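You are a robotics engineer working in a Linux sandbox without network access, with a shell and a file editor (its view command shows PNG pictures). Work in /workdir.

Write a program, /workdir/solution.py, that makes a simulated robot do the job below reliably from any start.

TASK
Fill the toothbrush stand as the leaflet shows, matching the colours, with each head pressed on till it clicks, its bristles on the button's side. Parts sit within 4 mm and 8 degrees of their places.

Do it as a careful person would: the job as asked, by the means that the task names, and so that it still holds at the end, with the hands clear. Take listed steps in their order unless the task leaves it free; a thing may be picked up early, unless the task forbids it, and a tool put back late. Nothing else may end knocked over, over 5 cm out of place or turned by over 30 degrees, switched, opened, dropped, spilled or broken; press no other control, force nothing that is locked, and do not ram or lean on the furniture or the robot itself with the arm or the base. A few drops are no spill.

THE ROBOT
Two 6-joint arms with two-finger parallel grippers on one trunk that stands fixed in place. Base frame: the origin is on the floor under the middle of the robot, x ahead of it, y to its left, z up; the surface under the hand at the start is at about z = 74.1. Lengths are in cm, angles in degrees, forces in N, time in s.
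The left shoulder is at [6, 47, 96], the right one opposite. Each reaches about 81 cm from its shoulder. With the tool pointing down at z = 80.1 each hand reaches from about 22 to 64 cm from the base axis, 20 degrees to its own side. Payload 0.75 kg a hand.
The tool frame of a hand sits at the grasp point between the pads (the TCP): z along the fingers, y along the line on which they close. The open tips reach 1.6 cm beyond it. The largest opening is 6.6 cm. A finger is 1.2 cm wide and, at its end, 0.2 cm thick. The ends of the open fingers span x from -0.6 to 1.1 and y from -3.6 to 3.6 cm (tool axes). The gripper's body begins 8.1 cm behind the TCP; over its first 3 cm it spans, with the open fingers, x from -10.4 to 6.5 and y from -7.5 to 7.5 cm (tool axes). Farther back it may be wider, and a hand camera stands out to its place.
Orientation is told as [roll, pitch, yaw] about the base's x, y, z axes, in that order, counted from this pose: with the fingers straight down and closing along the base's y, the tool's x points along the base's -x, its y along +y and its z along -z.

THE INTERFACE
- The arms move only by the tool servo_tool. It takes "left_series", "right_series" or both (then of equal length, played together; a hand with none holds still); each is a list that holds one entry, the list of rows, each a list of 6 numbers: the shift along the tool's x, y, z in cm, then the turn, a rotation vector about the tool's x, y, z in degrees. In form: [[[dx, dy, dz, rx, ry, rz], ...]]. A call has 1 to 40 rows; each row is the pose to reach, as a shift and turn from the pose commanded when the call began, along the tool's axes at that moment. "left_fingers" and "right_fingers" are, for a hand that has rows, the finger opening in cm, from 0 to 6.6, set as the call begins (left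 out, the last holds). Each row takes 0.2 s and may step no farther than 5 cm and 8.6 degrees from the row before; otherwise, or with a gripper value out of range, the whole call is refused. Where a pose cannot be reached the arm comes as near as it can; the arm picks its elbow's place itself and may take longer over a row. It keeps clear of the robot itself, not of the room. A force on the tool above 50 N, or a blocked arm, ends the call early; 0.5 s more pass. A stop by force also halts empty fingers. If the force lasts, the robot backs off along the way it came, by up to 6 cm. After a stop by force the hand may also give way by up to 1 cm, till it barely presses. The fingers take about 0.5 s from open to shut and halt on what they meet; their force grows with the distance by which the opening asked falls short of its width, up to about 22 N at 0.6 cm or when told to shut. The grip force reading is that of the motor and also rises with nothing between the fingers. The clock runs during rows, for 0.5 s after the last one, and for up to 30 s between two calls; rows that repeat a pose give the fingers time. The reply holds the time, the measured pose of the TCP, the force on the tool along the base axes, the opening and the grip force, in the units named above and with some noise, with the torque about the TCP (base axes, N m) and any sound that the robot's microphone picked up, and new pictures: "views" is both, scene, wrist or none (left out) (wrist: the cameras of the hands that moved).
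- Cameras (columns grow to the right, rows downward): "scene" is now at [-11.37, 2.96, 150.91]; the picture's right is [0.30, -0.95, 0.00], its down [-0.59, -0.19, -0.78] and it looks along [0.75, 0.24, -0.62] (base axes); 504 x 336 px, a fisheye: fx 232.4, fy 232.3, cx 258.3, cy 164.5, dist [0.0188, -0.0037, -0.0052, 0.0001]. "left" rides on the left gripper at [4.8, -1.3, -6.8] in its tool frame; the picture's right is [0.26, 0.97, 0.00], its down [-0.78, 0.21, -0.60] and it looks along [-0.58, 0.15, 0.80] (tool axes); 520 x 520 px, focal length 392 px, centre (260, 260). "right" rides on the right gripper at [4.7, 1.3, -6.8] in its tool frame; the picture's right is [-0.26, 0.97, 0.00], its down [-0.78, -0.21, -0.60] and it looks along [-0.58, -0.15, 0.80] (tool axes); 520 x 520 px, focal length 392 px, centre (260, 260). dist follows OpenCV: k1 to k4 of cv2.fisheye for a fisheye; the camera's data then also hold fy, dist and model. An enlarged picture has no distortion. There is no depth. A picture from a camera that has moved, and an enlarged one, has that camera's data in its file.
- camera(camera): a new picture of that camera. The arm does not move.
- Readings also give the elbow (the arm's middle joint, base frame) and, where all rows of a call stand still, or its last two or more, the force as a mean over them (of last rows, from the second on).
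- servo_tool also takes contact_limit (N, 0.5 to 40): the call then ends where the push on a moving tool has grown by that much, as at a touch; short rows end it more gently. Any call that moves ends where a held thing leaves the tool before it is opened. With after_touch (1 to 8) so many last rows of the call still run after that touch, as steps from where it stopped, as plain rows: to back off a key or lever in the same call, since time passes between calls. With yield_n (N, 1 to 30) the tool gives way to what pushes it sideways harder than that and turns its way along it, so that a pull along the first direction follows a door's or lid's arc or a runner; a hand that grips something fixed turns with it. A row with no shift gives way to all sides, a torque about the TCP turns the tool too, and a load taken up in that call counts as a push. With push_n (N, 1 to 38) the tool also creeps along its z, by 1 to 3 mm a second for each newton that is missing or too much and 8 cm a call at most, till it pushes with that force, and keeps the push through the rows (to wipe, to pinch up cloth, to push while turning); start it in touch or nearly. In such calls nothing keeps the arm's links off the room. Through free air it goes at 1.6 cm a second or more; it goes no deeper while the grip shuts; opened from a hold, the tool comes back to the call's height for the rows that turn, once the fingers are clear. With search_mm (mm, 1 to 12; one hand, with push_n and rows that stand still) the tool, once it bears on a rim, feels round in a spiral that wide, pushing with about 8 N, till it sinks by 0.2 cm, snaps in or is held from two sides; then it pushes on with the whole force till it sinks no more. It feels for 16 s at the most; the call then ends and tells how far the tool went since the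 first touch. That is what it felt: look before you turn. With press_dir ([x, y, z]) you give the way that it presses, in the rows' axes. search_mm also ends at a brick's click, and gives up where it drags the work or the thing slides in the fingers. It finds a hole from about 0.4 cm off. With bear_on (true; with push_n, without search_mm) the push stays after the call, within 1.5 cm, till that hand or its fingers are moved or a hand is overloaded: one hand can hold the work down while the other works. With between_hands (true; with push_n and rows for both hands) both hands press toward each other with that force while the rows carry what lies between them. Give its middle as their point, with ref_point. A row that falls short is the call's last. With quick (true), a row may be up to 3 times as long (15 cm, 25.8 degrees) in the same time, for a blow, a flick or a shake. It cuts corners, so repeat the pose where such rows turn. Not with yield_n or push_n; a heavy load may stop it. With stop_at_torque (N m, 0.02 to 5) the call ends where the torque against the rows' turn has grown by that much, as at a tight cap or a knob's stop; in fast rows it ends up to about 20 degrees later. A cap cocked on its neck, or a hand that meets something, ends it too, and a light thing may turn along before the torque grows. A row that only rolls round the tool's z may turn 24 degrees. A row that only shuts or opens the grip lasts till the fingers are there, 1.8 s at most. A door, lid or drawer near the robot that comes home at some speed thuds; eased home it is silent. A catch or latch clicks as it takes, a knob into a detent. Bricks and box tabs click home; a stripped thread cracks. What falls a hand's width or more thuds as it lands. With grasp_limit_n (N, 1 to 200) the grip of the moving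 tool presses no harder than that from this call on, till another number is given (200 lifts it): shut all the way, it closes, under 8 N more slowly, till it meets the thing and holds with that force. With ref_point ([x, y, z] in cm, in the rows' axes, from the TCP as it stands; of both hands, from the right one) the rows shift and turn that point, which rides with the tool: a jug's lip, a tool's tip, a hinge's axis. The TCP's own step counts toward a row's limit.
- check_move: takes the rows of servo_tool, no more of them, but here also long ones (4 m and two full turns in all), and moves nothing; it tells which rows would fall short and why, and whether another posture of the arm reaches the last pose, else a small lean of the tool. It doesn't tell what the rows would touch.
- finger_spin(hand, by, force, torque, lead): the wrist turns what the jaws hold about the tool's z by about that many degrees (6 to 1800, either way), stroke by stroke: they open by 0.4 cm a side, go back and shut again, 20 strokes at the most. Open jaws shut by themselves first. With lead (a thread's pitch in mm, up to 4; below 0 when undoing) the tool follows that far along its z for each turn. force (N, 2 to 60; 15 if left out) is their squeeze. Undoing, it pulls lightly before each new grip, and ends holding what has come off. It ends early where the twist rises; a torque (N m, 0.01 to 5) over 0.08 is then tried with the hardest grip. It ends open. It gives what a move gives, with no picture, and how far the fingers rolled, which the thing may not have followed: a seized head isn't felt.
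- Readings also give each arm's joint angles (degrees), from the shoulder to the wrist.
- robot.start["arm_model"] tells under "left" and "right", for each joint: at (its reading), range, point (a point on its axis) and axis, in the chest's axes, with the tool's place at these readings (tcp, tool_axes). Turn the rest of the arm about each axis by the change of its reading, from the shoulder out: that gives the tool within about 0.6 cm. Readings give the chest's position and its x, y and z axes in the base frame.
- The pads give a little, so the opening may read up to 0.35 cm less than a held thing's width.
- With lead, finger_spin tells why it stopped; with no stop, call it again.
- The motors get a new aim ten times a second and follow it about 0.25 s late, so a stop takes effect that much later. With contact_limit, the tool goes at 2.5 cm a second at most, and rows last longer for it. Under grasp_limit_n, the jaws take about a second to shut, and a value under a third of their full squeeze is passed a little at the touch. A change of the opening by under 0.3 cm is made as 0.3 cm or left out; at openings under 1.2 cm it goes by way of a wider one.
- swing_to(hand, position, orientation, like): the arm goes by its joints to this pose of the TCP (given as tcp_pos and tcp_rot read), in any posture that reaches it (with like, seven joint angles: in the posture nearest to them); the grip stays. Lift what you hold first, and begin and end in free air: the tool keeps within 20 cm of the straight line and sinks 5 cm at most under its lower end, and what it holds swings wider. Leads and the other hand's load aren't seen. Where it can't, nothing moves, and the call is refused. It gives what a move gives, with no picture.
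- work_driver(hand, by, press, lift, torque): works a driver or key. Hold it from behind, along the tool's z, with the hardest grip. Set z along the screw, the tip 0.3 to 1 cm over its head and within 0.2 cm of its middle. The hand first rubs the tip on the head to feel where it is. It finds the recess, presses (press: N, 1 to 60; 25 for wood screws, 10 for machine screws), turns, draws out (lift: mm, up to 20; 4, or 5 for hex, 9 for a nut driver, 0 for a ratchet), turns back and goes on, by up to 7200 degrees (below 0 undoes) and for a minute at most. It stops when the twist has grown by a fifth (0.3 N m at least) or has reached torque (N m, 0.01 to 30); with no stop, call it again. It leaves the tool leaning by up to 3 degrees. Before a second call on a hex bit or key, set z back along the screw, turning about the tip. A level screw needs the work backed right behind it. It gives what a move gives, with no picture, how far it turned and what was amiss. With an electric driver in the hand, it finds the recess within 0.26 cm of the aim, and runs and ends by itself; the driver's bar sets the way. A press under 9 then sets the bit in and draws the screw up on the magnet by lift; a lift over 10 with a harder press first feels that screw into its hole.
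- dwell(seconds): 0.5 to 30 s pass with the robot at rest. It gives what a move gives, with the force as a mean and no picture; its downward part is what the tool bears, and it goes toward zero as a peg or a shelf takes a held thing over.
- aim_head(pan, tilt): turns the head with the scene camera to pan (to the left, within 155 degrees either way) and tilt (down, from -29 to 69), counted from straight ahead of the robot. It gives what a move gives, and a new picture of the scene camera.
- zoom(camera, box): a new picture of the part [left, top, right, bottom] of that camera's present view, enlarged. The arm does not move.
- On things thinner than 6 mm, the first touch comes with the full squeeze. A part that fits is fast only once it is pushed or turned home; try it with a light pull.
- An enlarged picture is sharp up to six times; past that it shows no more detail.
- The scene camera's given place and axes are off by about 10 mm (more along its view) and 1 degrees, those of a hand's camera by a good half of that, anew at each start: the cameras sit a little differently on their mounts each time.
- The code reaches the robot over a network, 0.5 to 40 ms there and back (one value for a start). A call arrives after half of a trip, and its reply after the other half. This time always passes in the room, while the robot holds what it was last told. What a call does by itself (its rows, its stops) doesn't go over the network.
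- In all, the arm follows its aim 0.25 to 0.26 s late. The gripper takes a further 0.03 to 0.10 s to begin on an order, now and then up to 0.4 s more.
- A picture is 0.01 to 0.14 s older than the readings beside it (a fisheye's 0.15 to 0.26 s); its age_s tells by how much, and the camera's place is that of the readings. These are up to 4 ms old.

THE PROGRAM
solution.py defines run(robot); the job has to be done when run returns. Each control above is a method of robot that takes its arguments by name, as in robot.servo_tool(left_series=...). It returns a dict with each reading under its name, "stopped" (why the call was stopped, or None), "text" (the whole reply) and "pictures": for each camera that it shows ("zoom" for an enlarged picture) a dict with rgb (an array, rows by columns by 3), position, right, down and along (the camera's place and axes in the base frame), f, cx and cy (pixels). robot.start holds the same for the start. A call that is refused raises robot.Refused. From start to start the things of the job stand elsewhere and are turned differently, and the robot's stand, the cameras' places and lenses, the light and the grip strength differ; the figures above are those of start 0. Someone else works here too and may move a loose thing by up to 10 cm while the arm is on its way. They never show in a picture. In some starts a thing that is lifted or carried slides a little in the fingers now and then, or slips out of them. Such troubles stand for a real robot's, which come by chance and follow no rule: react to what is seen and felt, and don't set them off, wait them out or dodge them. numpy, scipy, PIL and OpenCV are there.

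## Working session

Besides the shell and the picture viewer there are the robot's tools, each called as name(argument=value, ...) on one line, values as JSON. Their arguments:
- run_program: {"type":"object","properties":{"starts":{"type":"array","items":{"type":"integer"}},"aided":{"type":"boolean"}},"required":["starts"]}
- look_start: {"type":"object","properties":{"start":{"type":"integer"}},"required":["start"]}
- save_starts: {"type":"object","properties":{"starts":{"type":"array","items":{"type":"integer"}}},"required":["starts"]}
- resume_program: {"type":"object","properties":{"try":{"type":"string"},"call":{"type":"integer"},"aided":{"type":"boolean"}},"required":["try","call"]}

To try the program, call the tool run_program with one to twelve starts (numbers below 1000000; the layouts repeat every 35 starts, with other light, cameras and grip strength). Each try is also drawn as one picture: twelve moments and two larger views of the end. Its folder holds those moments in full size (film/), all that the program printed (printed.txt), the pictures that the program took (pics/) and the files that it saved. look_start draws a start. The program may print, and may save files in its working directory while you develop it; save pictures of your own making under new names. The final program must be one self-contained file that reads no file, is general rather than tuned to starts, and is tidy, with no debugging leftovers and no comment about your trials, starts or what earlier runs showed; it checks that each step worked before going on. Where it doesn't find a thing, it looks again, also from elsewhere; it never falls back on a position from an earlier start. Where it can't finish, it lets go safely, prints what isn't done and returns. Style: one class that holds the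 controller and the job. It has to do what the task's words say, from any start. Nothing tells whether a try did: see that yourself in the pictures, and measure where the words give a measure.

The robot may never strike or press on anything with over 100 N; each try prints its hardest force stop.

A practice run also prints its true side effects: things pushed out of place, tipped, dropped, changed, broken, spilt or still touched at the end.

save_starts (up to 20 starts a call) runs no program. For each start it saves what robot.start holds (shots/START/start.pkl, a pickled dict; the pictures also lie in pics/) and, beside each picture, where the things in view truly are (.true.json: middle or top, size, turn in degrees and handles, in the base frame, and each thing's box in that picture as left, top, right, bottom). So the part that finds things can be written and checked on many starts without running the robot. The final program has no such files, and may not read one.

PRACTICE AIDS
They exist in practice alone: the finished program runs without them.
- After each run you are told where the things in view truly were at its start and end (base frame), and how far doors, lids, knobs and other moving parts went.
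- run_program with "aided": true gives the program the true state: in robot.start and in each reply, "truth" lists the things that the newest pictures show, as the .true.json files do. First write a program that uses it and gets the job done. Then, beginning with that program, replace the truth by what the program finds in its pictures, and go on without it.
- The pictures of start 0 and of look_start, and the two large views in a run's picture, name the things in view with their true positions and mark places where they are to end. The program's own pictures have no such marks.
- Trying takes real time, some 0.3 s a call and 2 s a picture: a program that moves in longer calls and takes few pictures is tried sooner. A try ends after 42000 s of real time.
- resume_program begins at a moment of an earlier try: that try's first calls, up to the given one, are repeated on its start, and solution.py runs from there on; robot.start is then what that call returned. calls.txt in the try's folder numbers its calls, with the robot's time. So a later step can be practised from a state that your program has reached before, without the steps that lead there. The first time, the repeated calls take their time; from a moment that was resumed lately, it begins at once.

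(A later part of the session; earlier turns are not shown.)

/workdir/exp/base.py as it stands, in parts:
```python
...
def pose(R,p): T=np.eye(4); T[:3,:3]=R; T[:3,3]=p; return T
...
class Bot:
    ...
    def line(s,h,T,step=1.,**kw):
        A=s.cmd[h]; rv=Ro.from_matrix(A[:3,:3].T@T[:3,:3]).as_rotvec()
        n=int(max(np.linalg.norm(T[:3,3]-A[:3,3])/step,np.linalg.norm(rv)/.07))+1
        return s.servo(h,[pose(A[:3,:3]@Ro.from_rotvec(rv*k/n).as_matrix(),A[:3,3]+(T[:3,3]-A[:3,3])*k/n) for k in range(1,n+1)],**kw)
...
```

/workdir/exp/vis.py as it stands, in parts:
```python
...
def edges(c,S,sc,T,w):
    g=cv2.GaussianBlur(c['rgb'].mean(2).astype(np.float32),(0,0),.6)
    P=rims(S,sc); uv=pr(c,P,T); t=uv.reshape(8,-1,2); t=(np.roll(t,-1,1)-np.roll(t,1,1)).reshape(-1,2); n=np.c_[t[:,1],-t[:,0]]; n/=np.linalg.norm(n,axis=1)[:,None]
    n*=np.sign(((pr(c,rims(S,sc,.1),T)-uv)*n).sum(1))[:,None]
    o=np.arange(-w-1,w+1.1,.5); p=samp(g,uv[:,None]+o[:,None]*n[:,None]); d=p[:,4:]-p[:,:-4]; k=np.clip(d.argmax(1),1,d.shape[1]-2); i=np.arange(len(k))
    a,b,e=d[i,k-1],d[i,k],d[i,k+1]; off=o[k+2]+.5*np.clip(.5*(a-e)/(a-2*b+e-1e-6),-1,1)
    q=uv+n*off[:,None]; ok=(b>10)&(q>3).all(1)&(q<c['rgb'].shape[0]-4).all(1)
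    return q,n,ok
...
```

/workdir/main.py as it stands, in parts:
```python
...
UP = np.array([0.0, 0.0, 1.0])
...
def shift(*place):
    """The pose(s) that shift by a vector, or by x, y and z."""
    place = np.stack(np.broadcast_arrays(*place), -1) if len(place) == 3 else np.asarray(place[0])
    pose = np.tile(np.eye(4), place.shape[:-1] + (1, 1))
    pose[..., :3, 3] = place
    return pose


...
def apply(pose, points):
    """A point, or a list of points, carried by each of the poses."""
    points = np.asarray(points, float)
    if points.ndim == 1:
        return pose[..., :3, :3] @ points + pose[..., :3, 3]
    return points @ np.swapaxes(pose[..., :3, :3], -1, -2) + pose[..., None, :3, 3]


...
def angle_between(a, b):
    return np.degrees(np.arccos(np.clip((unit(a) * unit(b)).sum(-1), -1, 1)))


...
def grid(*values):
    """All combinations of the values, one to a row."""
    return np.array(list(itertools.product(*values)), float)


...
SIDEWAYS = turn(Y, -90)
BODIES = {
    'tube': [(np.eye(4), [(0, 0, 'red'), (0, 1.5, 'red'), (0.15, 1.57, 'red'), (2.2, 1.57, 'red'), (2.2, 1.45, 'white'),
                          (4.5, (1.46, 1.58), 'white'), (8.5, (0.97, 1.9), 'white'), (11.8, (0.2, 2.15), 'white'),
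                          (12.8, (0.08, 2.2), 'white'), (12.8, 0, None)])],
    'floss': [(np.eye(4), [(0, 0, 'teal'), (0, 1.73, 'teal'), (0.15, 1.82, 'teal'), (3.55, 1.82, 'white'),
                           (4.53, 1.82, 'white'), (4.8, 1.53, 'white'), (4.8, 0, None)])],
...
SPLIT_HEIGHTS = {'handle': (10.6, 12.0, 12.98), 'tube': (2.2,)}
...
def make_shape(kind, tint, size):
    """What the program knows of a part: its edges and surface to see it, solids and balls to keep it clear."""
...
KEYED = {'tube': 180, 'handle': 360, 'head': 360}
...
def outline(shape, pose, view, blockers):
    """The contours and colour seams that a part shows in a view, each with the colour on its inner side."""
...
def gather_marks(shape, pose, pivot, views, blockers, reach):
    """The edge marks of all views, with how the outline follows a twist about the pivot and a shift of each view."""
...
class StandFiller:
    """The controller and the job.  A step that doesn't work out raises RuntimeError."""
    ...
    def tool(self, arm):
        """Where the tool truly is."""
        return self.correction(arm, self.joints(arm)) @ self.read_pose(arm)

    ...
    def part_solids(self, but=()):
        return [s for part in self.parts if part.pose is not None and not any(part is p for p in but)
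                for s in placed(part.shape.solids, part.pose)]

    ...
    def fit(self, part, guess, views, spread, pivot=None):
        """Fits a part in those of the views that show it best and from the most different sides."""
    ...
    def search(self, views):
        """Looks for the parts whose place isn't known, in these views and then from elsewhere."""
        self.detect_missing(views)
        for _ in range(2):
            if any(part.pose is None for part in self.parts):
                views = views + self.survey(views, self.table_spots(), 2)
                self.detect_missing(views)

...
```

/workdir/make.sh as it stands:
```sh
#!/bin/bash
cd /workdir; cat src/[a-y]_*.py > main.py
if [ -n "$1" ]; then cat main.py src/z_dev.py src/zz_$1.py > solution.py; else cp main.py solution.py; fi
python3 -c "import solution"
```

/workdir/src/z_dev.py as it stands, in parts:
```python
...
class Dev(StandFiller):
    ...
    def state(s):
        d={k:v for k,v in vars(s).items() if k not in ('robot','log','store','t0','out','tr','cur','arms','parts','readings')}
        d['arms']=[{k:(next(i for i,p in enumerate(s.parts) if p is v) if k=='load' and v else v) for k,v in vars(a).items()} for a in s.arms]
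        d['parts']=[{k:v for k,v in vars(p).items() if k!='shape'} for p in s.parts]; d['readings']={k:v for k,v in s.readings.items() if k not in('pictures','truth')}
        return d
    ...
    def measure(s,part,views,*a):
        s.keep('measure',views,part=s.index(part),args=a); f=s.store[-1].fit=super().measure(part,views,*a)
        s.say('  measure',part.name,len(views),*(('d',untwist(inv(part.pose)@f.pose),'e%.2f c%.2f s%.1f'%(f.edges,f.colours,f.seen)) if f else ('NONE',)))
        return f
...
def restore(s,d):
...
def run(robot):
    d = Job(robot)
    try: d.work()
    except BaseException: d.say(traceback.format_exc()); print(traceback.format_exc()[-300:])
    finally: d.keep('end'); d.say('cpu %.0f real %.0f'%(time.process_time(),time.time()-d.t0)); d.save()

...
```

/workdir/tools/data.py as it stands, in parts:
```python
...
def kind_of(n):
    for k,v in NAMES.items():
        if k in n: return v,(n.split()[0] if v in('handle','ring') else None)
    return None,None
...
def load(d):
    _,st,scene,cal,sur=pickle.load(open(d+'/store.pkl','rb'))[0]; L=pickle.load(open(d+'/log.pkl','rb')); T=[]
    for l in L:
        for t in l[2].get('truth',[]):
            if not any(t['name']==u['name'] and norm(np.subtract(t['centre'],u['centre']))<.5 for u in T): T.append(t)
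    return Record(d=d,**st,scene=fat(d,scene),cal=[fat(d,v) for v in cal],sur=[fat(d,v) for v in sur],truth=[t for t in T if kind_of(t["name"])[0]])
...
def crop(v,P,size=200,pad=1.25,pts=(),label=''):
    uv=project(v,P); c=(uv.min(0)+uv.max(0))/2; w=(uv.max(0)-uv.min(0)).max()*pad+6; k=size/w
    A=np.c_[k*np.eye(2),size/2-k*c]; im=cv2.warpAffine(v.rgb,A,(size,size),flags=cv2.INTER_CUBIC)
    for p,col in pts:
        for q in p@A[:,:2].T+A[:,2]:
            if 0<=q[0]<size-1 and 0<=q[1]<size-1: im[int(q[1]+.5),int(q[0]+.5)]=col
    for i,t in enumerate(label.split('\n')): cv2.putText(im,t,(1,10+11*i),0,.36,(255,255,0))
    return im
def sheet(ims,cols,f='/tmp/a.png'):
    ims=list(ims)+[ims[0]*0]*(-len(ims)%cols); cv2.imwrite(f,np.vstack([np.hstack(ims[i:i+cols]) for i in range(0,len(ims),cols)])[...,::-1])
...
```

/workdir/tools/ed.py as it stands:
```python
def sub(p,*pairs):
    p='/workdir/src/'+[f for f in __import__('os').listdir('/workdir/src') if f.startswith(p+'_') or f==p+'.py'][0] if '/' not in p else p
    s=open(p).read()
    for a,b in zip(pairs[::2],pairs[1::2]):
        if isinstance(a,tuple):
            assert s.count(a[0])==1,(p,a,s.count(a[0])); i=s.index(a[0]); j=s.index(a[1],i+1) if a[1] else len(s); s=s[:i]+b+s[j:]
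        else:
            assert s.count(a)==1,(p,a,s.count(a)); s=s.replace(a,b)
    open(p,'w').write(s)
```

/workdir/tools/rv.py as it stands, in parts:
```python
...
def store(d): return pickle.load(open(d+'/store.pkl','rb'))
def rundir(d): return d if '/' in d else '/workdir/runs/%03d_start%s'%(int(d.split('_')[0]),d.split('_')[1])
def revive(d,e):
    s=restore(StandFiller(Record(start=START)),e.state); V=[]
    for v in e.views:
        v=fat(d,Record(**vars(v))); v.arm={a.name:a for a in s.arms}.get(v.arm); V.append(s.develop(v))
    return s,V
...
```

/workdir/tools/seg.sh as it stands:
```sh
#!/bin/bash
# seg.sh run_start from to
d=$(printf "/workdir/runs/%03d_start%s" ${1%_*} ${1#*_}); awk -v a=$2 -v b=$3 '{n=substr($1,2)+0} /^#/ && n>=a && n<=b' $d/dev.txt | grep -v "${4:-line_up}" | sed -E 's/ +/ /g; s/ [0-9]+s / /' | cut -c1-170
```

```bash
cd /workdir && cat > tools/ev.py <<'EOF'
import sys; sys.path.insert(0,'/workdir/tools')
from rv import *
def yaw(P): return np.degrees(np.arctan2(P[1,0],P[0,0]))
def events(runs,kind,first=True):
    """measure events; tag: rest (untouched), held, set (after put)"""
    for d in runs:
        touched=set()
        for e in store(d):
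            if e.what!='measure': continue
            p=e.state['parts'][e.part]; held=any(a['load']==e.part for a in e.state['arms'])
            if held: touched.add(e.part)
            e.tag='held' if held else 'set' if e.part in touched else 'rest'; e.d=d; e.id='%s/%d'%(d.split('start')[-1],e.n)
            if p['kind']==kind or kind is None: yield e
def R(n): return sorted(glob.glob('/workdir/runs/%03d_start*'%n),key=lambda s:int(s.split('start')[-1]))
EOF
cat > /tmp/t.py <<'EOF'
import sys; sys.path.insert(0,'/workdir/tools')
from ev import *
for kind in ('head','handle'):
    E=[e for e in events(R(18),kind) if e.tag=='rest' and e.fit]
    err=np.array([yaw(inv(e.state['stand'])@e.fit.pose) for e in E]); print(kind,len(E),err.std(),np.sort(err).round(1)[[0,1,2,3,-4,-3,-2,-1]], 'doubt',np.median([e.fit.doubt[5] for e in E]))
    if kind=='head': H=[E[i] for i in np.argsort(-abs(err))[:14:3]]
ims=[]
for e in H:
    s,V=revive(e.d,e); p=s.parts[e.part]; P=e.fit.pose
    for v in V[1:]:
        ims.append(crop(v,apply(P,grid((-1,.4),(-.6,.6),(5.4,6.9))*s.size),310,1.05,[(outline(p.shape,P,v,[]).pixels,(255,0,0))],e.id+' %.1f'%yaw(inv(s.stand)@P)))
sheet(ims,5)
EOF
python3 /tmp/t.py
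```

```text
head 58 2.4635226581369705 [-6.2 -6.2 -6.  -5.5  2.8  2.8  3.7  4.6] doubt 1.8983496734931427
handle 80 1.0424652921065898 [-2.1 -0.9 -0.9 -0.8  2.4  2.8  3.3  4.1] doubt 0.8538932929880245
```

View /tmp/a.png

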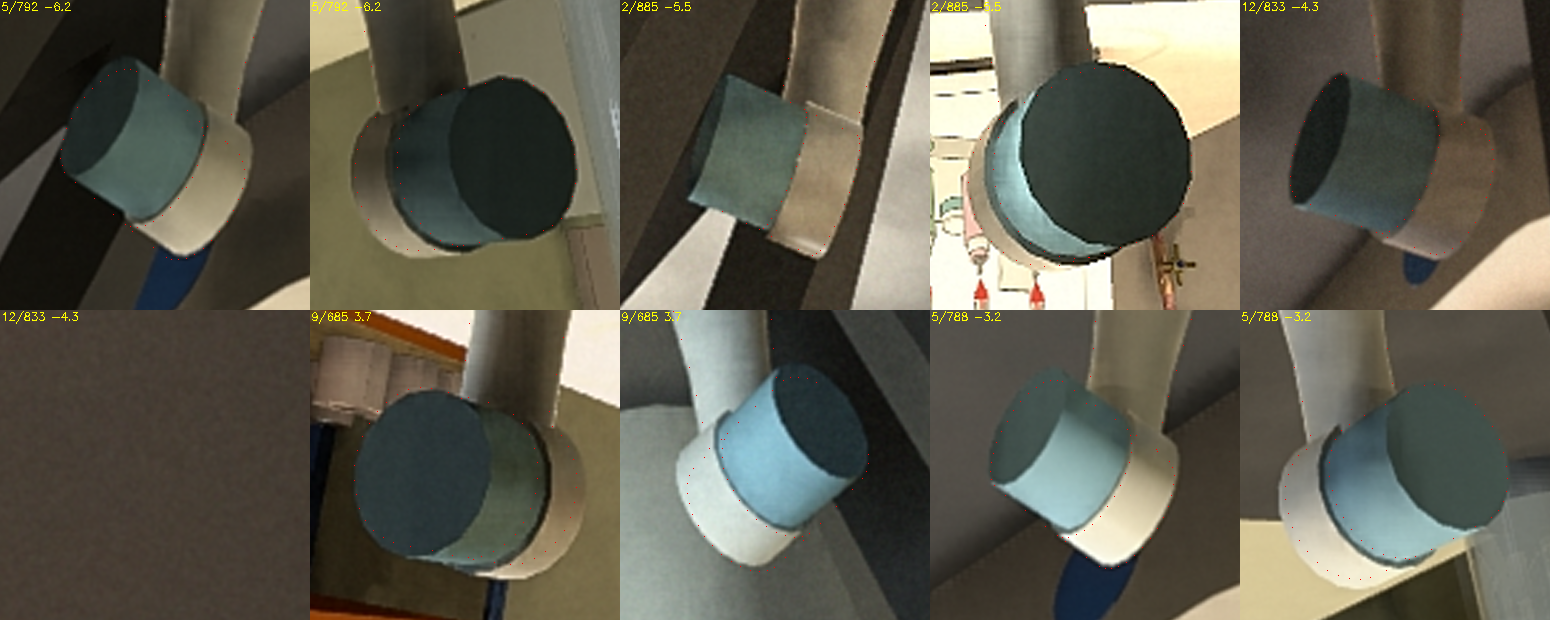

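```bash
cd /workdir && cat > /tmp/t.py <<'EOF'
import sys; sys.path.insert(0,'/workdir/tools')
from ev import *
ims=[]
def add(kind,tag,i,box,run=(13,10,1)):
    e=[e for e in events([rundir('18_%d'%r) for r in run],kind) if e.tag==tag and e.fit][i]
    s,V=revive(e.d,e); p=s.parts[e.part]; P=e.fit.pose
    for v in V[1:]:
        u=outline(p.shape,P,v,s.part_solids([p])+s.screens).pixels
        im=crop(v,apply(P,grid(*box)*s.size),260,1.0,[(u,(255,0,0))],e.id); ims.append(im)
add('handle','rest',0,((-1.5,1.5),(-1.5,1.5),(7,15)))
add('handle','set',1,((-1.5,1.5),(-1.5,1.5),(7,15)))
add('cover','set',0,((-1.5,1.5),(-1.5,1.5),(0,10)))
add('cover','rest',0,((-1.5,1.5),(-1.5,1.5),(0,10)))
add('cover','held',1,((-1.5,1.5),(-1.5,1.5),(0,10)))
add('tube','rest',0,((-1.5,1.5),(-1.5,1.5),(0,13)))
add('tube','held',1,((-1.5,1.5),(-1.5,1.5),(0,13)))
add('ring','set',1,((-1.5,1.5),(-1.5,1.5),(-1,2)))
add('timer','rest',0,((-1.5,1.5),(-1.5,1.5),(0,8)))
sheet(ims,6)
EOF
python3 /tmp/t.py
```

```text
(no output)
```

View /tmp/a.png

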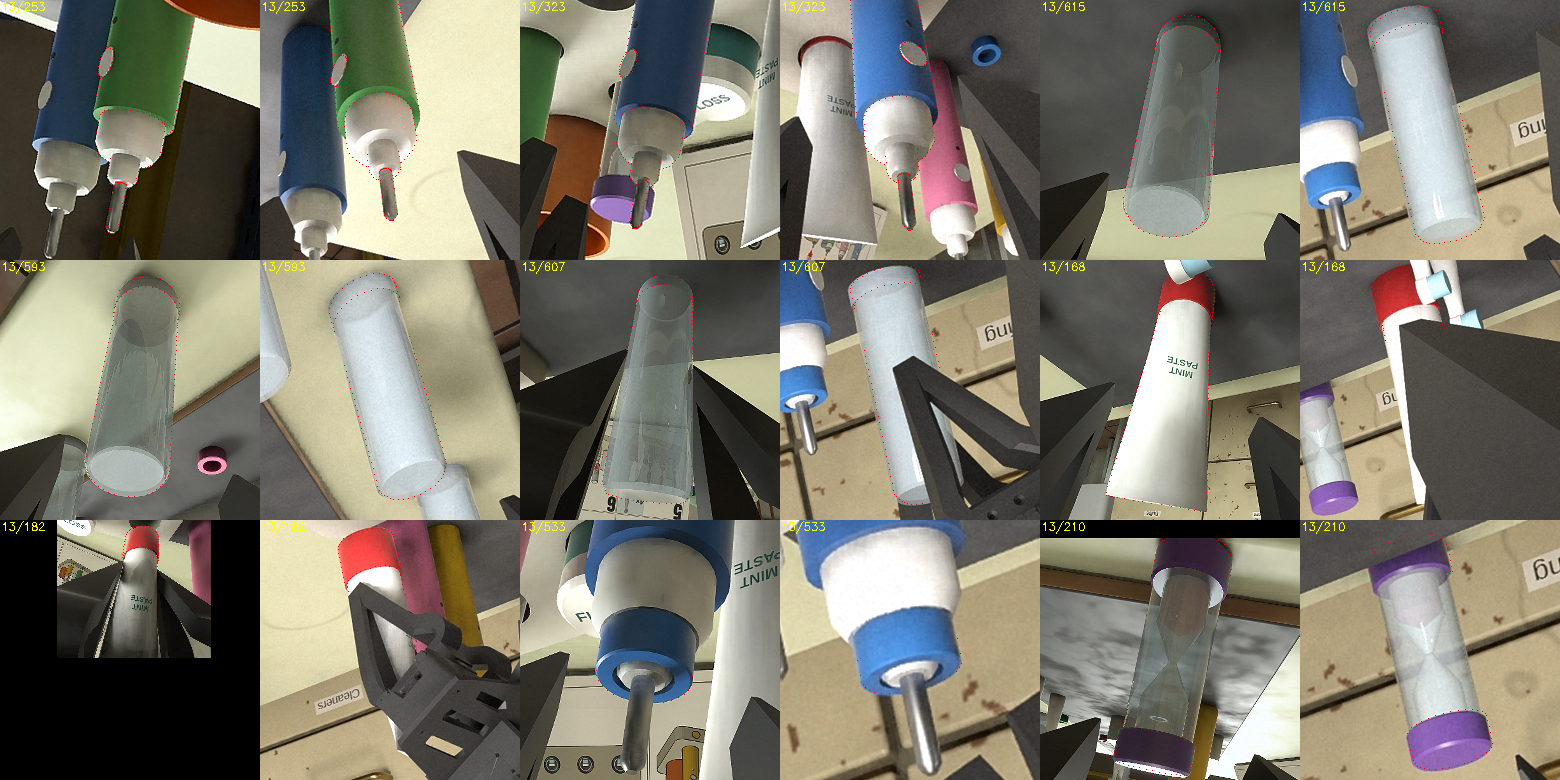

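```bash
cd /workdir && python3 - <<'EOF'
import sys; sys.path.insert(0,'tools')
from ed import sub
sub('b',"    edges.seam = edges.colour != edges.next_colour\n",
"""    crease = edges.convex & (angle_between(edges.normal, edges.next_normal) > 60) & np.isin(edges.colour, ('white', 'bristle'))
    edges.seam = crease | (edges.colour != edges.next_colour)
""")
EOF
./make.sh; cat > tools/shape.py <<'EOF'
import sys; sys.path.insert(0,'/workdir/tools')
from ev import *
import main
def refine(kind,build,x,E,rounds=4):
    x=np.array(x,float); D=[(e,)+revive(e.d,e) for e in E]
    for it in range(rounds):
        H=np.eye(len(x))/.1**2; b=np.zeros(len(x)); q=[]; cache={}
        for e,s,V in D:
            p=s.parts[e.part]; key=(s.size,p.tint)
            if key not in cache:
                sh=[]
                for dx in np.r_[np.eye(len(x))*1e-5,[0*x]]: main.BODIES[kind]=build(*(x+dx)); sh.append(make_shape(kind,p.tint,s.size))
                cache[key]=sh[-1],np.stack([(a.edges.at-sh[-1].edges.at)/1e-5 if len(a.edges.at)==len(sh[-1].edges.at) else 0*sh[-1].edges.at for a in sh[:-1]],-1)
            p.shape,dP=cache[key]; f=s.fit(p,e.fit.pose,V,(.1,.1,.1,1.5,1.5,5)); e.fit=f; q.append(f.edges); bl=s.screens+s.part_solids([p]); S=[]
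            for v in V:
                l=outline(p.shape,f.pose,v,bl)
                if len(l.points)<4: continue
                i=norm(apply(inv(f.pose),l.points)[:,None]-p.shape.edges.at,axis=2).argmin(1)
                slope=np.c_[l.normal,((v.centre-l.pixels)/v.f*l.normal).sum(1)]@v.pose[:3,:3].T@f.pose[:3,:3]; S.append(np.einsum('ni,nik->nk',slope,dP[i]))
            m=gather_marks(p.shape,f.pose,np.eye(4),V,bl,.2)
            if m is None: continue
            S=np.vstack(S); mer=m.merit*np.exp(-.5*(m.offset/(m.noise[:,None]*(1.8 if it<2 else 1.2)))**2); k=mer.argmax(1); r=m.offset[range(len(k)),k]; w=.1*mer.max(1)*m.weight/m.noise**2
            A=m.follow; K=A.T*w@A+np.diag(np.r_[.1,.1,.1,2,2,5,[.03]*(A.shape[1]-6)]**-2); C=S.T*w@A
            H+=S.T*w@S-C@inv(K)@C.T; b+=S.T*w@r-C@inv(K)@(A.T*w@r)
        print(it,'edges %.3f'%np.mean(q),x.round(3).tolist()); x=x+1.3*np.linalg.solve(H,b)
    print('final',x.round(3).tolist(),'\n   sd',np.sqrt(np.diag(inv(H))).round(3).tolist())
    if kind in('head','handle'): err=np.array([yaw(inv(e.state['stand'])@e.fit.pose) for e in E if e.tag=='rest']); print('yaw',err.std(),np.sort(err).round(1)[[0,1,2,-3,-2,-1]])
def good(kind,k=1): return [e for e in events(R(18),kind) if e.fit and e.fit.edges>.4 and e.n<1000][::k]
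I=np.eye(4)
if __name__=='__main__':
  for kind in sys.argv[1:]:
    if kind=='head': refine('head',lambda a,b,c,d,e,f,g,h,i,j,k,l,m,n:[(I,[(0,0,'white'),(0,a,'white'),(b,c,'white'),(2.5,m,'white'),(4.0,n,'white'),(d,e,'white'),(5.8,f,'white'),(5.8,0,None)]),
       (shift(0,0,g)@SIDEWAYS,[(h,0,'white'),(h,i,'white'),(j,i,'white'),(j,k,'bristle'),(l,k,'bristle'),(l,0,None)])],[.74,1.01,.74,4.95,.37,.33,6.24,-.29,.57,.23,.52,.95,.6,.46],[e for e in good('head') if e.tag!='held'])
    if kind=='handle': refine('handle',lambda a,b,c,d,e,f,g,h,i,j,k,l,m,n,o,p:[(I,[(0,0,'tint'),(0,1.26,'tint'),(.2,a,'tint'),(b,a,'tint'),(b,c,'white'),(d,c,'white'),(e,f,'white'),(e,g,'white'),(h,g,'white'),(i,j,'white'),(i,k,'metal'),(l-.2,k,'metal'),(l,m,'metal'),(l,0,None)]),
       (shift(0,0,n)@SIDEWAYS,[(1.36,0,'button'),(1.36,o,'button'),(p,o,'button'),(p,0,None)])] if not main.SPLIT_HEIGHTS.update(handle=(b,e,i)) else 0,[1.43,10.6,1.17,11.65,12,.93,.52,12.78,12.98,.4,.2,14.8,.08,8.8,.52,1.48],[e for e in good('handle') if e.tag!='held'][::2])
    if kind=='cover': refine('cover',lambda a,b,c,d,e,f,g:[(I,[(.8,a,'cuff'),(0,a,'cuff'),(0,b,'cuff'),(g,b,'clear'),(g+.05,c,'clear'),(d,c,'clear'),(e,f,'clear'),(e,0,None)])],[1.27,1.47,1.43,9.31,9.6,1.24,.8],good('cover'))
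    if kind=='ring': refine('ring',lambda a,b,c:[(I,[(.45,a,'tint'),(0,a,'tint'),(0,b,'tint'),(c,b,'tint'),(c,a,'tint'),(.45,a,None)])],[.57,.89,.89],[e for e in good('ring') if e.tag!='held'][::2])
    if kind=='tube': refine('tube',lambda a,b,c,d,e,f,g,h,i,j,k,l,m,n,o:[(I,[(0,0,'red'),(0,1.5,'red'),(.15,a,'red'),(b,a,'red'),(b,c,'white'),(3.1,(n,o),'white'),(4.5,(d,e),'white'),(6.5,(l,m),'white'),(8.5,(f,g),'white'),(11.81,(h,i),'white'),(j,(.08,k),'white'),(j,0,None)])] if not main.SPLIT_HEIGHTS.update(tube=(b,)) else 0,[1.57,2.21,1.45,1.46,1.58,.97,1.9,.2,2.15,12.8,2.2,1.22,1.74,1.45,1.5],[e for e in good('tube') if e.tag!='held'],6)
EOF
export OMP_NUM_THREADS=1 OPENBLAS_NUM_THREADS=1; (python3 tools/shape.py head ring cover > /tmp/o1 2>&1 &  python3 tools/shape.py handle tube > /tmp/o2 2>&1; wait); cat /tmp/o1 /tmp/o2 | grep -v '^[12] '
```

```text
0 edges 0.581 [0.74, 1.01, 0.74, 4.95, 0.37, 0.33, 6.24, -0.29, 0.57, 0.23, 0.52, 0.95, 0.6, 0.46]
3 edges 0.619 [0.745, 0.869, 0.755, 4.964, 0.363, 0.39, 6.22, -0.323, 0.589, 0.184, 0.555, 0.942, 0.596, 0.462]
final [0.744, 0.862, 0.756, 4.963, 0.371, 0.395, 6.221, -0.325, 0.59, 0.181, 0.554, 0.939, 0.596, 0.465] 
   sd [0.005, 0.064, 0.005, 0.1, 0.083, 0.016, 0.008, 0.012, 0.004, 0.012, 0.003, 0.012, 0.007, 0.085]
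yaw 0.45013545206798294 [-1.  -0.9 -0.7  1.1  1.1  1.2]
0 edges 0.655 [0.57, 0.89, 0.89]
3 edges 0.657 [0.56, 0.888, 0.882]
final [0.56, 0.888, 0.882] 
   sd [0.009, 0.004, 0.01]
0 edges 0.468 [1.27, 1.47, 1.43, 9.31, 9.6, 1.24, 0.8]
3 edges 0.497 [1.27, 1.478, 1.45, 9.403, 9.598, 1.304, 0.789]
final [1.27, 1.478, 1.45, 9.408, 9.598, 1.304, 0.79] 
   sd [0.1, 0.012, 0.007, 0.053, 0.032, 0.045, 0.029]
0 edges 0.630 [1.43, 10.6, 1.17, 11.65, 12.0, 0.93, 0.52, 12.78, 12.98, 0.4, 0.2, 14.8, 0.08, 8.8, 0.52, 1.48]
3 edges 0.630 [1.444, 10.6, 1.179, 11.597, 12.005, 0.952, 0.516, 12.792, 12.953, 0.4, 0.21, 14.785, 0.118, 8.774, 0.52, 1.476]
final [1.444, 10.602, 1.179, 11.598, 12.007, 0.952, 0.515, 12.795, 12.954, 0.399, 0.21, 14.786, 0.122, 8.775, 0.521, 1.475] 
   sd [0.002, 0.009, 0.004, 0.02, 0.009, 0.004, 0.005, 0.023, 0.011, 0.015, 0.004, 0.017, 0.023, 0.011, 0.005, 0.007]
yaw 1.2157455682701162 [-1.1 -0.8 -0.8  2.5  3.5  4.2]
0 edges 0.563 [1.57, 2.21, 1.45, 1.46, 1.58, 0.97, 1.9, 0.2, 2.15, 12.8, 2.2, 1.22, 1.74, 1.45, 1.5]
3 edges 0.616 [1.588, 2.384, 1.492, 1.471, 1.568, 1.038, 1.858, 0.214, 2.166, 12.811, 2.209, 1.273, 1.721, 1.469, 1.528]
4 edges 0.617 [1.591, 2.39, 1.492, 1.472, 1.568, 1.04, 1.859, 0.223, 2.164, 12.814, 2.209, 1.276, 1.72, 1.472, 1.528]
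5 edges 0.620 [1.592, 2.392, 1.492, 1.472, 1.568, 1.041, 1.858, 0.237, 2.164, 12.815, 2.209, 1.278, 1.72, 1.472, 1.529]
final [1.593, 2.395, 1.493, 1.471, 1.569, 1.044, 1.857, 0.261, 2.163, 12.816, 2.21, 1.278, 1.72, 1.473, 1.529] 
   sd [0.006, 0.014, 0.008, 0.021, 0.019, 0.023, 0.031, 0.079, 0.011, 0.012, 0.017, 0.02, 0.02, 0.024, 0.012]
```

```bash
cd /workdir && python3 - <<'EOF'
import sys; sys.path.insert(0,'tools')
from ed import sub
sub('b',("    'tube': [(np.eye(4)","    'floss': ["),"""    'tube': [(np.eye(4), [(0, 0, 'red'), (0, 1.5, 'red'), (0.15, 1.59, 'red'), (2.4, 1.59, 'red'), (2.4, 1.49, 'white'),
                          (4.5, (1.46, 1.58), 'white'), (8.5, (1.06, 1.86), 'white'), (10.5, (0.68, 2.04), 'white'),
                          (11.8, (0.26, 2.16), 'white'), (12.8, (0.08, 2.21), 'white'), (12.8, 0, None)])],
""",
("    'handle': [(np.eye(4)","SPLIT_H"),"""    'handle': [(np.eye(4), [(0, 0, 'tint'), (0, 1.26, 'tint'), (0.2, 1.445, 'tint'), (10.6, 1.445, 'tint'),
                            (10.6, 1.18, 'white'), (11.6, 1.18, 'white'), (12.0, 0.95, 'white'), (12.0, 0.52, 'white'),
                            (12.8, 0.52, 'white'), (12.96, 0.4, 'white'), (12.96, 0.21, 'metal'), (14.6, 0.21, 'metal'),
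                            (14.8, 0.12, 'metal'), (14.8, 0, None)]),
               (shift(0, 0, 8.78) @ SIDEWAYS, [(1.36, 0, 'button'), (1.36, 0.52, 'button'), (1.48, 0.52, 'button'),
                                               (1.48, 0, None)])],
    'ring': [(np.eye(4), [(0.45, 0.56, 'tint'), (0, 0.56, 'tint'), (0, 0.89, 'tint'), (0.89, 0.89, 'tint'),
                          (0.89, 0.56, 'tint'), (0.45, 0.56, None)])],
    'head': [(np.eye(4), [(0, 0, 'white'), (0, 0.75, 'white'), (0.87, 0.75, 'white'), (4.9, 0.37, 'white'),
                          (5.8, 0.39, 'white'), (5.8, 0, None)]),
             (shift(0, 0, 6.22) @ SIDEWAYS, [(-0.325, 0, 'white'), (-0.325, 0.59, 'white'), (0.18, 0.59, 'white'),
                                             (0.18, 0.555, 'bristle'), (0.94, 0.555, 'bristle'), (0.94, 0, None)])],
    'cover': [(np.eye(4), [(0.8, 1.27, 'cuff'), (0, 1.27, 'cuff'), (0, 1.48, 'cuff'), (0.79, 1.48, 'clear'),
                           (0.84, 1.45, 'clear'), (9.4, 1.45, 'clear'), (9.6, 1.3, 'clear'), (9.6, 0, None)])],
}
""","{'handle': (10.6, 12.0, 12.98), 'tube': (2.2,)}","{'handle': (10.6, 12.0, 12.96), 'tube': (2.4,)}")
EOF
./make.sh; cat > tools/acc.py <<'EOF'
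"""acc.py run kind...: re-measure and compare with the truth"""
import sys; sys.path.insert(0,'/workdir/tools')
from ev import *
def truth(e,p):
    T=[t for t in e.truth if kind_of(t['name'])==(p.kind,p.tint)]; return T[-1] if T else None
if __name__=='__main__':
  for kind in sys.argv[2:]:
    out={}
    for e in events(R(int(sys.argv[1])),kind):
        if e.n>1000: continue
        s,V=revive(e.d,e); p=s.parts[e.part]; t=truth(e,p); f=s.measure(p,V,*e.args)
        t0=[t for t in store(e.d)[0].truth if 'handle' in t['name']][0]['yaw']
        if t and f:
            err=(yaw(inv(s.stand)@f.pose)-(t['yaw']-t0)+90)%180-90; out.setdefault(e.tag,[]).append((err,e.id,f.doubt[5],(t['yaw']-t0+90)%180-90))
    for tag,o in out.items():
        print(kind,tag,len(o),'sd %.1f'%np.std([x[0] for x in o]),' '.join('%s:%.1f(±%.1f)'%(x[1],x[0],x[2]) for x in sorted(o,key=lambda x:-abs(x[0]))[:7]))
        if tag=='set': print('   true final',[int(x[3]) for x in o if abs(x[3])<15])
EOF
export OMP_NUM_THREADS=1 OPENBLAS_NUM_THREADS=1; (python3 tools/acc.py 18 handle > /tmp/o1 2>&1 &  python3 tools/acc.py 18 tube > /tmp/o2 2>&1; wait); cat /tmp/o1 /tmp/o2
```

```text
handle rest 80 sd 1.1 4/440:3.9(±1.1) 2/384:3.5(±1.1) 5/483:3.3(±1.1) 1/368:2.6(±1.1) 13/253:2.5(±0.9) 13/257:2.5(±1.0) 10/268:2.4(±0.9)
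handle held 102 sd 1.4 2/390:4.5(±1.1) 2/394:4.5(±1.1) 11/496:-3.7(±1.3) 4/446:3.6(±1.0) 4/450:3.1(±1.1) 13/267:3.1(±1.1) 10/282:3.1(±1.0)
handle set 70 sd 1.1 4/461:4.1(±1.1) 13/280:3.9(±1.0) 10/292:3.3(±1.1) 2/408:2.9(±1.1) 1/387:2.2(±1.1) 12/495:-1.8(±1.0) 5/466:1.5(±1.0)
   true final [1, 1, 13, 13, 13, 1, 0, -4, 1, -2, -2, -2, 0, -1, -2, 1, -4, 1, -1, 0, 0, 1, -2, -1, -13, -13, -13, -1, 0, -1, 0, -13, -13, -13, -1, 1, -3, 1, 0, -1, -1, -1, 1, -1, 0, 0, -1, -1, -1, 1, 2, 0, 14, 14, 14, 1, 0, -4, 1, 0, 14, 14, 14, 0]
tube rest 20 sd 1.4 6/130:-4.9(±2.5) 9/129:1.8(±2.2) 10/126:-1.6(±2.2) 13/172:1.5(±3.5) 13/168:1.3(±2.2) 4/263:-1.2(±0.7) 1/214:-1.0(±1.1)
tube held 34 sd 2.3 9/139:5.1(±3.9) 6/140:-4.8(±4.2) 13/178:4.2(±4.9) 11/179:-4.0(±1.1) 6/136:3.7(±3.9) 1/239:-3.3(±0.7) 5/268:3.1(±2.3)
tube set 25 sd 0.8 5/295:1.6(±1.2) 2/279:1.6(±1.2) 5/299:-1.4(±3.5) 2/362:1.2(±0.8) 11/194:-1.2(±0.8) 4/281:-1.1(±0.5) 4/298:-1.0(±0.7)
   true final [3, 7, 7, 7, -8, -8, -8, 1, -7, -5, 0, -4, 3, 0, -1, 2]
```

```bash
cd /workdir && cat > /tmp/t.py <<'EOF'
import sys; sys.path.insert(0,'/workdir/tools')
from ev import *
ims=[]
for d,n in (('18_13',253),('18_4',440),('18_2',394),('18_13',280)):
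    e=[e for e in events([rundir(d)],'handle') if e.n==n][0]
    s,V=revive(e.d,e); p=s.parts[e.part]; P=s.measure(p,V,*e.args).pose
    for v in V:
        u=outline(p.shape,P,v,s.part_solids([p])+s.screens).pixels
        ims.append(crop(v,apply(P,grid((-1.5,-1.),(-.8,.8),(7.9,9.6))*s.size),250,1.0,[(u,(255,0,0)),(u+.2,(255,0,0))],e.id))
sheet(ims,6)
EOF
python3 /tmp/t.py
```

```text
(no output)
```

View /tmp/a.png

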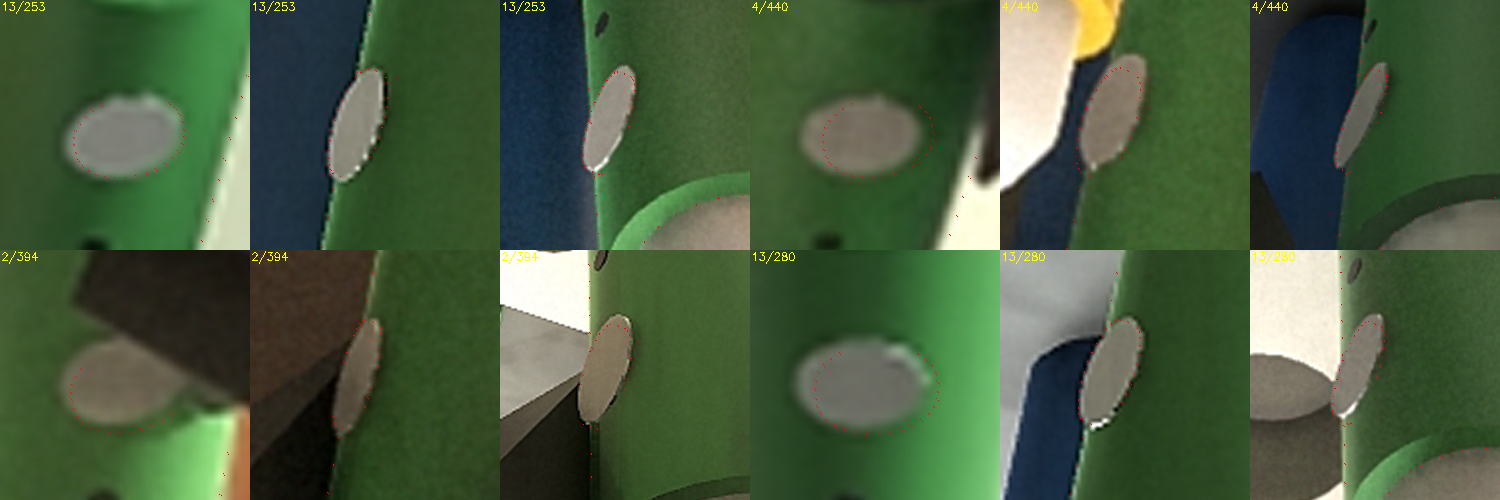

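```bash
cd /workdir && python3 - <<'EOF'
import sys; sys.path.insert(0,'tools')
from ed import sub
sub('b',"[(1.36, 0, 'button'), (1.36, 0.52, 'button'), (1.48, 0.52, 'button'),","[(1.45, 0, 'button'), (1.45, 0.53, 'button'), (1.48, 0.53, 'button'),")
EOF
./make.sh; export OMP_NUM_THREADS=1 OPENBLAS_NUM_THREADS=1; python3 tools/acc.py 18 handle; tools/seg.sh 18_2 225 365 'line_up\|creep' | cut -c1-130 | head -52
```

```text
handle rest 80 sd 0.4 5/487:0.9(±0.9) 12/347:0.8(±0.9) 1/322:0.8(±0.8) 12/300:0.8(±0.9) 10/272:-0.7(±0.8) 10/313:-0.6(±0.9) 6/348:-0.6(±0.8)
handle held 102 sd 0.7 11/496:-2.1(±1.2) 2/479:-1.6(±1.2) 2/483:-1.6(±1.0) 12/357:1.5(±1.0) 10/447:1.4(±0.9) 11/353:-1.3(±1.1) 12/353:1.3(±0.9)
handle set 70 sd 0.6 10/437:1.9(±0.8) 10/441:1.8(±0.9) 6/471:-1.5(±0.9) 6/450:-1.2(±0.8) 11/486:-1.2(±0.9) 2/514:1.1(±0.7) 10/419:1.1(±0.7)
   true final [1, 1, 13, 13, 13, 1, 0, -4, 1, -2, -2, -2, 0, -1, -2, 1, -4, 1, -1, 0, 0, 1, -2, -1, -13, -13, -13, -1, 0, -1, 0, -13, -13, -13, -1, 1, -3, 1, 0, -1, -1, -1, 1, -1, 0, 0, -1, -1, -1, 1, 2, 0, 14, 14, 14, 1, 0, -4, 1, 0, 14, 14, 14, 0]
#225 CARRY tube left cost 2.6 grip h4.9 tilt 38 from [50.11 28.72 74.62] tilt 0.2 yaw 44
#229 measure tube 3 d [ 0.09 0.01 -0.12 -0.13 -0.18 -0.16] e0.56 c0.97 s3.0
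#233 measure tube 3 d [ 0.03 0.01 0.09 0.1 -0.22 0.35] e0.56 c0.97 s2.7
#235 width 3.00 9 5.2
#239 measure tube 3 d [-0.24 -0.04 0.04 -0.57 2.06 -5.69] e0.45 c0.94 s2.0
#239 put 4 [50.43 3.52 74.96] tilt 0.0 yaw -172
#244 measure tube 3 d [-0.01 -0.01 -0.03 -0.03 -0.69 -1.55] e0.51 c0.98 s0.9
#252 lower [ 0.12 -0.04 2.14] [-0.2 -0.3 -0. ] [1.2, -0.8, 0.5]
#253 lower [0.04 0.01 1.32] [-0.1 -0.4 -0.1] [1.1, -0.5, -0.3]
#254 lower [-0.06 0.17 0.37] [-0.5 -0.6 -0. ] [-0.3, 0.2, 0.2]
#255 lower [ 0.08 -0.12 0.1 ] [-0.1 -0. -0. ] [-3.0, 4.7, 1.6]
#260 measure tube 3 d [ 0.01 -0.05 -0.07 0.12 0.22 8.88] e0.56 c0.99 s1.1
#260 SITS tube False [-0.05 0.09 0.03 0.02 0.2 8.83]
#260 TROUBLE RuntimeError: the tube does not sit right
#274 CARRY tube left cost 2.7 grip h4.9 tilt 40 from [50.5 3.44 74.99] tilt 0.2 yaw -163
#279 measure tube 3 d [-0.09 -0.03 -0.01 -0.07 0.4 0.66] e0.57 c1.00 s1.1
#283 measure tube 3 d [ 0.14 -0.03 -0.05 0.07 -0.87 -2.61] e0.58 c0.96 s0.5
#285 width 2.93 9 5.9
#289 measure tube 3 d [-0.39 0.14 -0.08 2.3 0.4 9.91] e0.45 c0.95 s0.9
#289 put 4 [50.43 3.52 74.96] tilt 0.0 yaw -172
#293 measure tube 3 d [-0.16 0.07 0.14 1.39 4.9 -2.36] e0.45 c0.97 s1.1
#297 lower [ 0.07 -0.02 2.25] [-0.1 0.1 -0.1] [1.0, -1.2, 1.3]
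#298 lower [0.02 0.18 1.36] [-0.3 -0.1 -0. ] [-0.4, 0.3, 0.6]
#299 lower [ 0.04 -0.02 0.56] [-0.5 -0.3 -0.1] [-4.0, 5.5, 0.4]
#300 lower [ 0.06 -0.08 0.09] [-0.1 -0. -0.1] [0.6, -0.9, 1.4]
#305 measure tube 3 d [ 0.07 0.05 -0.05 0.32 0.11 -6.77] e0.60 c1.00 s1.2
#305 SITS tube False [ 0.01 0.14 0.04 0.18 0.09 -6.83]
#305 TROUBLE RuntimeError: the tube does not sit right
#329 detect 7 views: pink ring [ 42.26 -20.88 74.46] tilt 2.4 yaw -0
#329 CARRY tube left cost 2.6 grip h4.8 tilt 51 from [50.44 3.39 75.01] tilt 0.2 yaw -179
#334 measure tube 3 d [ 0. -0.03 0.01 -0.21 0.07 -0.27] e0.58 c1.00 s1.2
#338 measure tube 3 d [ 0.01 -0.06 -0.06 -0.07 -0.02 -0.14] e0.60 c0.96 s0.7
#340 width 2.93 9 6.6
#344 measure tube 3 d [-0.87 0.02 0.14 -0.02 10.23 -2.62] e0.49 c0.96 s1.1
#344 put 4 [50.43 3.52 74.96] tilt 0.0 yaw -172
#348 measure tube 3 d [-0.04 0.02 -0.01 0.32 0.32 -1.48] e0.53 c0.96 s0.9
#354 lower [0.13 0.02 2.16] [-0.2 -0.1 -0.1] [-0.3, 0.1, 1.0]
#355 lower [0.06 0.03 1.39] [-0.1 -0.2 0.1] [0.5, -0.4, -0.2]
#356 lower [0.02 0.21 0.55] [-0.3 -0.3 -0.1] [0.5, 1.4, 1.6]
#357 lower [ 0.15 -0.09 0.06] [-0.2 -0. 0.1] [-4.2, 7.7, 2.3]
#362 measure tube 3 d [ 0.11 -0.05 -0.01 0.17 0.21 2.31] e0.59 c1.00 s1.1
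#362 SITS tube True [-0.02 0.06 0.05 -0.05 0.2 2.37]
```

```bash
cd /workdir && cat > tools/slip.py <<'EOF'
"""slip.py kind run...: true pose of the held part against the tool, call by call"""
import sys; sys.path.insert(0,'/workdir/tools')
from ev import *
def track(d,kind,show=True):
    L=pickle.load(open(d+'/log.pkl','rb')); S=store(d); tags={int(l.split()[0][1:]):l.split()[2] for l in open(d+'/dev.txt') if l[0]=='#' and len(l.split())>2}; out=[]
    for e in S:
        if e.what!='put': continue
        s=restore(StandFiller(Record(start=START)),e.state); arm=next(a for a in s.arms if a.load); p=arm.load
        if p.kind!=kind: continue
        k=e.n
        while L[k][1].get(arm.name+'_fingers')!=0: k-=1
        k-=1; line='%s/%d sq%s:'%(d.split('start')[-1],k,L[k+1][1].get('grasp_limit_n')); last=None; end=None
        while k<len(L) and (end is None or k<=end):
            r=L[k][2]
            if L[k][0]=='servo_tool':
                s.readings.update(r); P=s.tool(arm)@arm.hold; c=apply(P,UP*p.shape.height/2)
                T=[t for t in r.get('truth') or [] if kind_of(t['name'])==(p.kind,p.tint) and norm(t['centre']-c)<4]
                f=L[k][1].get(arm.name+'_fingers')
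                if f: end=k
                if T:
                    v=np.r_[(T[0]['centre']-c)@P[:3,:3],((T[0]['yaw']-yaw(P))%180-90) if kind in KEYED else 0]
                    if last is None or norm((v-last)*(1,1,1,.1))>.19: line+=' %s[%s]'%('open' if f else 'shut' if f==0 else tags.get(k,'move'),'' if last is None else ' '.join('%.1f'%x for x in v-last)); last=v
            k+=1
        print(line[:260])
if __name__=='__main__':
    for a in sys.argv[2:]:
        for d in ([rundir(a)] if '_' in a else R(int(a))): track(d,sys.argv[1])
EOF
python3 tools/slip.py tube 18
```

```text
1/215 sq9: creep[] move[0.8 -0.2 0.1 -7.2] move[-0.0 -0.2 -0.1 7.6] lower[0.2 -0.0 0.0 -0.3] lower[0.4 0.0 -0.2 -0.1] lower[0.2 -0.1 -0.0 -0.2] line_up[-0.0 -0.1 -0.2 -0.3] open[0.1 0.3 -0.2 -0.0]
2/234 sq9: creep[] move[0.4 0.9 0.2 -3.9] move[0.3 -0.1 -0.1 3.6]
2/284 sq9: creep[] move[0.0 -0.1 0.1 -0.2] open[-0.3 0.1 0.2 -0.1]
2/339 sq9: creep[] shut[0.3 -0.0 0.0 -2.2] move[0.4 -0.1 0.1 0.3] lower[0.2 0.0 -0.0 -0.7] open[-0.2 -0.3 -0.1 0.3]
4/264 sq9: creep[] lower[0.2 0.1 -0.0 -0.1] open[0.1 -0.0 0.5 0.1]
4/303 sq9: creep[] move[1.0 -0.6 0.0 -1.0] lower[0.2 -0.0 -0.1 0.1] move[0.1 -0.0 0.1 -0.1] open[0.1 -0.2 0.1 0.1]
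5/258 sq9: creep[] shut[0.0 0.0 0.4 0.2] open[0.2 0.1 -0.0 -0.1]
5/300 sq9: creep[] line_up[0.3 -0.1 0.1 0.7] lower[0.9 0.0 0.2 -1.6] line_up[-0.0 0.0 0.2 -1.6] lower[-0.3 0.0 0.0 0.2] lower[0.2 -0.0 0.0 -0.1] open[0.0 -0.2 -0.1 0.1]
6/131 sq9: creep[] shut[0.0 -0.1 0.1 1.1] move[0.3 0.0 0.1 -0.5] open[-0.4 -0.1 0.1 1.3]
9/130 sq9: creep[] line_up[0.2 -0.1 -0.0 0.1] open[-0.3 -0.2 0.2 0.1]
10/131 sq9: creep[] move[-0.2 -0.2 0.2 3.1] lower[0.3 -0.0 0.0 0.6] lower[0.4 0.0 0.1 0.4] open[0.2 -0.4 0.4 -2.4]
11/174 sq9: creep[] move[-0.5 0.1 -0.0 -8.2] move[0.1 0.1 0.1 7.9]
12/219 sq9: creep[] lower[-0.0 0.0 0.1 1.6]
12/258 sq9: creep[] move[0.3 0.1 0.1 -0.4] open[0.0 -0.1 0.2 0.0]
13/173 sq9: creep[] shut[0.2 0.0 0.0 0.1] move[0.1 -0.3 -0.0 -0.1]
```

```bash
cd /workdir && cat > /tmp/t.py <<'EOF'
import re,glob,numpy as np
np.set_printoptions(precision=2,suppress=True,linewidth=200)
R={}
for f in glob.glob('runs/018_*/dev.txt'):
    for b in open(f).read().split('CARRY')[1:]:
        k=re.match(r' (?:\w+ )?(ring|handle|floss|timer|mug|tube|cover|head)',b).group(1); m=re.search(r'width (\S+) (\d+)',b)
        if not m: continue
        D=[np.array(x.split(),float) for x in re.findall(r'measure [^\[\n]*\[([^\]]*)\]',b[m.end():])]
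        S=re.search(r'SITS[^\[]*\[([^\]]*)\]',b)
        if len(D)>=3 and S: R.setdefault((k,int(m.group(2))),[]).append([float(m.group(1)),norm(D[0][:3]) if 0 else np.linalg.norm(D[0][:3]),np.linalg.norm(D[0][3:5]),np.linalg.norm(D[1][:3]),np.linalg.norm(D[1][3:5]),len(D)-3,np.linalg.norm(np.array(S.group(1).split(),float)[:3]),b.count('line_up')])
print('width, d1 pos, d1 tilt, d2 pos, d2 tilt, retries, final, lineups')
for k in sorted(R): A=np.array(R[k]); print(k,len(A),A.mean(0),A.max(0),A[:,0].min())
EOF
python3 /tmp/t.py; tools/seg.sh 18_4 565 625 'line_up\|lower'; tools/seg.sh 18_6 245 330 'line_up\|creep' | head -32
```

```text
#574 CARRY green ring right cost 2.5 grip h1.7 tilt 0 from [36.24 3.34 73.9 ] tilt 1.8 yaw -1
#579 measure green ring 3 d [ 0.01 -0.01 -0.07 -0.35 -0.77 -0.26] e0.64 c0.90 s2.7
#580 creep [ 0.02 -0.21 -0.07 -0.2 0.09 -0.12] [-2.7, -4.7, 1.2]
#583 measure green ring 3 d [ 0. 0.01 0.01 -0.4 -0.9 -0.33] e0.64 c0.89 s2.1
#584 creep [ 0.1 0.06 0.04 0.09 0.3 -0.24] [1.9, 3.0, 9.0]
#585 width 2.68 6 4.3
#585 TROUBLE RuntimeError: the fingers missed the green ring
#611 detect 7 views: green ring [36.19 3.32 73.93] tilt 1.5 yaw -1
#611 CARRY green ring right cost 2.5 grip h2.1 tilt 33 from [36.19 3.32 73.93] tilt 1.5 yaw -1
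#616 measure green ring 3 d [ 0.04 0.04 -0.06 -0.58 -0.51 -0.42] e0.61 c0.91 s2.5
#617 creep [-0.03 -0.1 0.03 0.09 0.05 -0.42] [-2.9, -4.1, 1.0]
#620 measure green ring 3 d [ 0.02 0.01 0. 0.04 -0.16 0.07] e0.63 c0.95 s2.1
#621 creep [ 0.05 0.05 -0.05 -0.21 0.33 -0.28] [-2.3, -3.0, 1.1]
#622 width 1.73 12 9.9
#248 CARRY floss left cost 2.0 grip h4.2 tilt 15 from [38.83 12.31 74.83] tilt 0.1 yaw 44
#252 measure floss 3 d [ 0.07 0.04 -0.04 0.19 -0.02 -1.03] e0.64 c0.97 s2.7
#256 measure floss 3 d [-0. -0.01 0.02 0.11 -0.11 0.3 ] e0.63 c0.95 s2.0
#258 width 3.49 200 33.3
#262 measure floss 3 d [-0.01 -0.07 -0.04 -0.17 0.21 -0.25] e0.57 c0.98 s1.8
#262 put 5 [51.05 13.73 75.2 ] tilt 0.0 yaw 177
#266 measure floss 3 d [-0. 0.03 0.05 -0.24 0.04 0.17] e0.60 c0.96 s1.9
#274 lower [-0.06 -0.01 1.33] [-0.3 -0.5 -0.2] [4.0, -2.6, -0.4]
#275 lower [ 0.06 -0.18 0.93] [ 0. -0. -0.2] [1.3, -0.8, 1.7]
#276 lower [-0.08 -0.04 0.04] [-0.2 -0.3 -0. ] [2.3, -2.8, 8.2]
#281 measure floss 3 d [-0.26 -0.33 -0.24 -0.28 0.3 2.09] e0.41 c0.93 s1.6
#281 SITS floss False [-0.18 -0.29 -0.2 -0.45 -0.01 2.04]
#281 TROUBLE RuntimeError: the floss does not sit right
#295 CARRY floss left cost 3.2 grip h4.6 tilt 10 from [51.25 14.01 75. ] tilt 0.5 yaw 179
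#300 measure floss 3 d [ 0.27 0.24 0.19 0.19 0. -1.09] e0.51 c0.97 s1.7
#304 measure floss 3 d [ 0.06 0.03 0.11 -0.08 -0.39 0.37] e0.50 c0.91 s1.3
#306 width 3.46 200 33.0
#310 measure floss 3 d [-0.04 0.01 -0.03 0.83 0.56 0.52] e0.54 c0.95 s2.2
#310 put 5 [51.05 13.73 75.2 ] tilt 0.0 yaw 177
#314 measure floss 3 d [-0.05 -0.01 0.03 0.04 0.62 0.18] e0.56 c0.94 s2.2
#319 lower [-0.08 0.04 1.51] [-0.4 -0.2 0.1] [-2.6, 2.2, 0.6]
#320 lower [-0.13 0.02 0.46] [-0.6 -0.5 -0.1] [-3.1, 3.7, 1.0]
#321 lower [ 0.01 -0.08 0.1 ] [-0.4 -0.2 -0.3] [0.1, -0.1, 7.4]
#326 measure floss 3 d [-0.04 0.04 -0.1 0.46 -0.1 1.03] e0.50 c0.96 s1.7
#326 SITS floss True [-0.06 0.12 0. 0.03 -0.29 0.77]Traceback (most recent call last):
  File "/tmp/t.py", line 6, in <module>
    k=re.match(r' (?:\w+ )?(ring|handle|floss|timer|mug|tube|cover|head)',b).group(1); m=re.search(r'width (\S+) (\d+)',b)
      ^^^^^^^^^^^^^^^^^^^^^^^^^^^^^^^^^^^^^^^^^^^^^^^^^^^^^^^^^^^^^^^^^^^^^^^^^^^^
AttributeError: 'NoneType' object has no attribute 'group'
```

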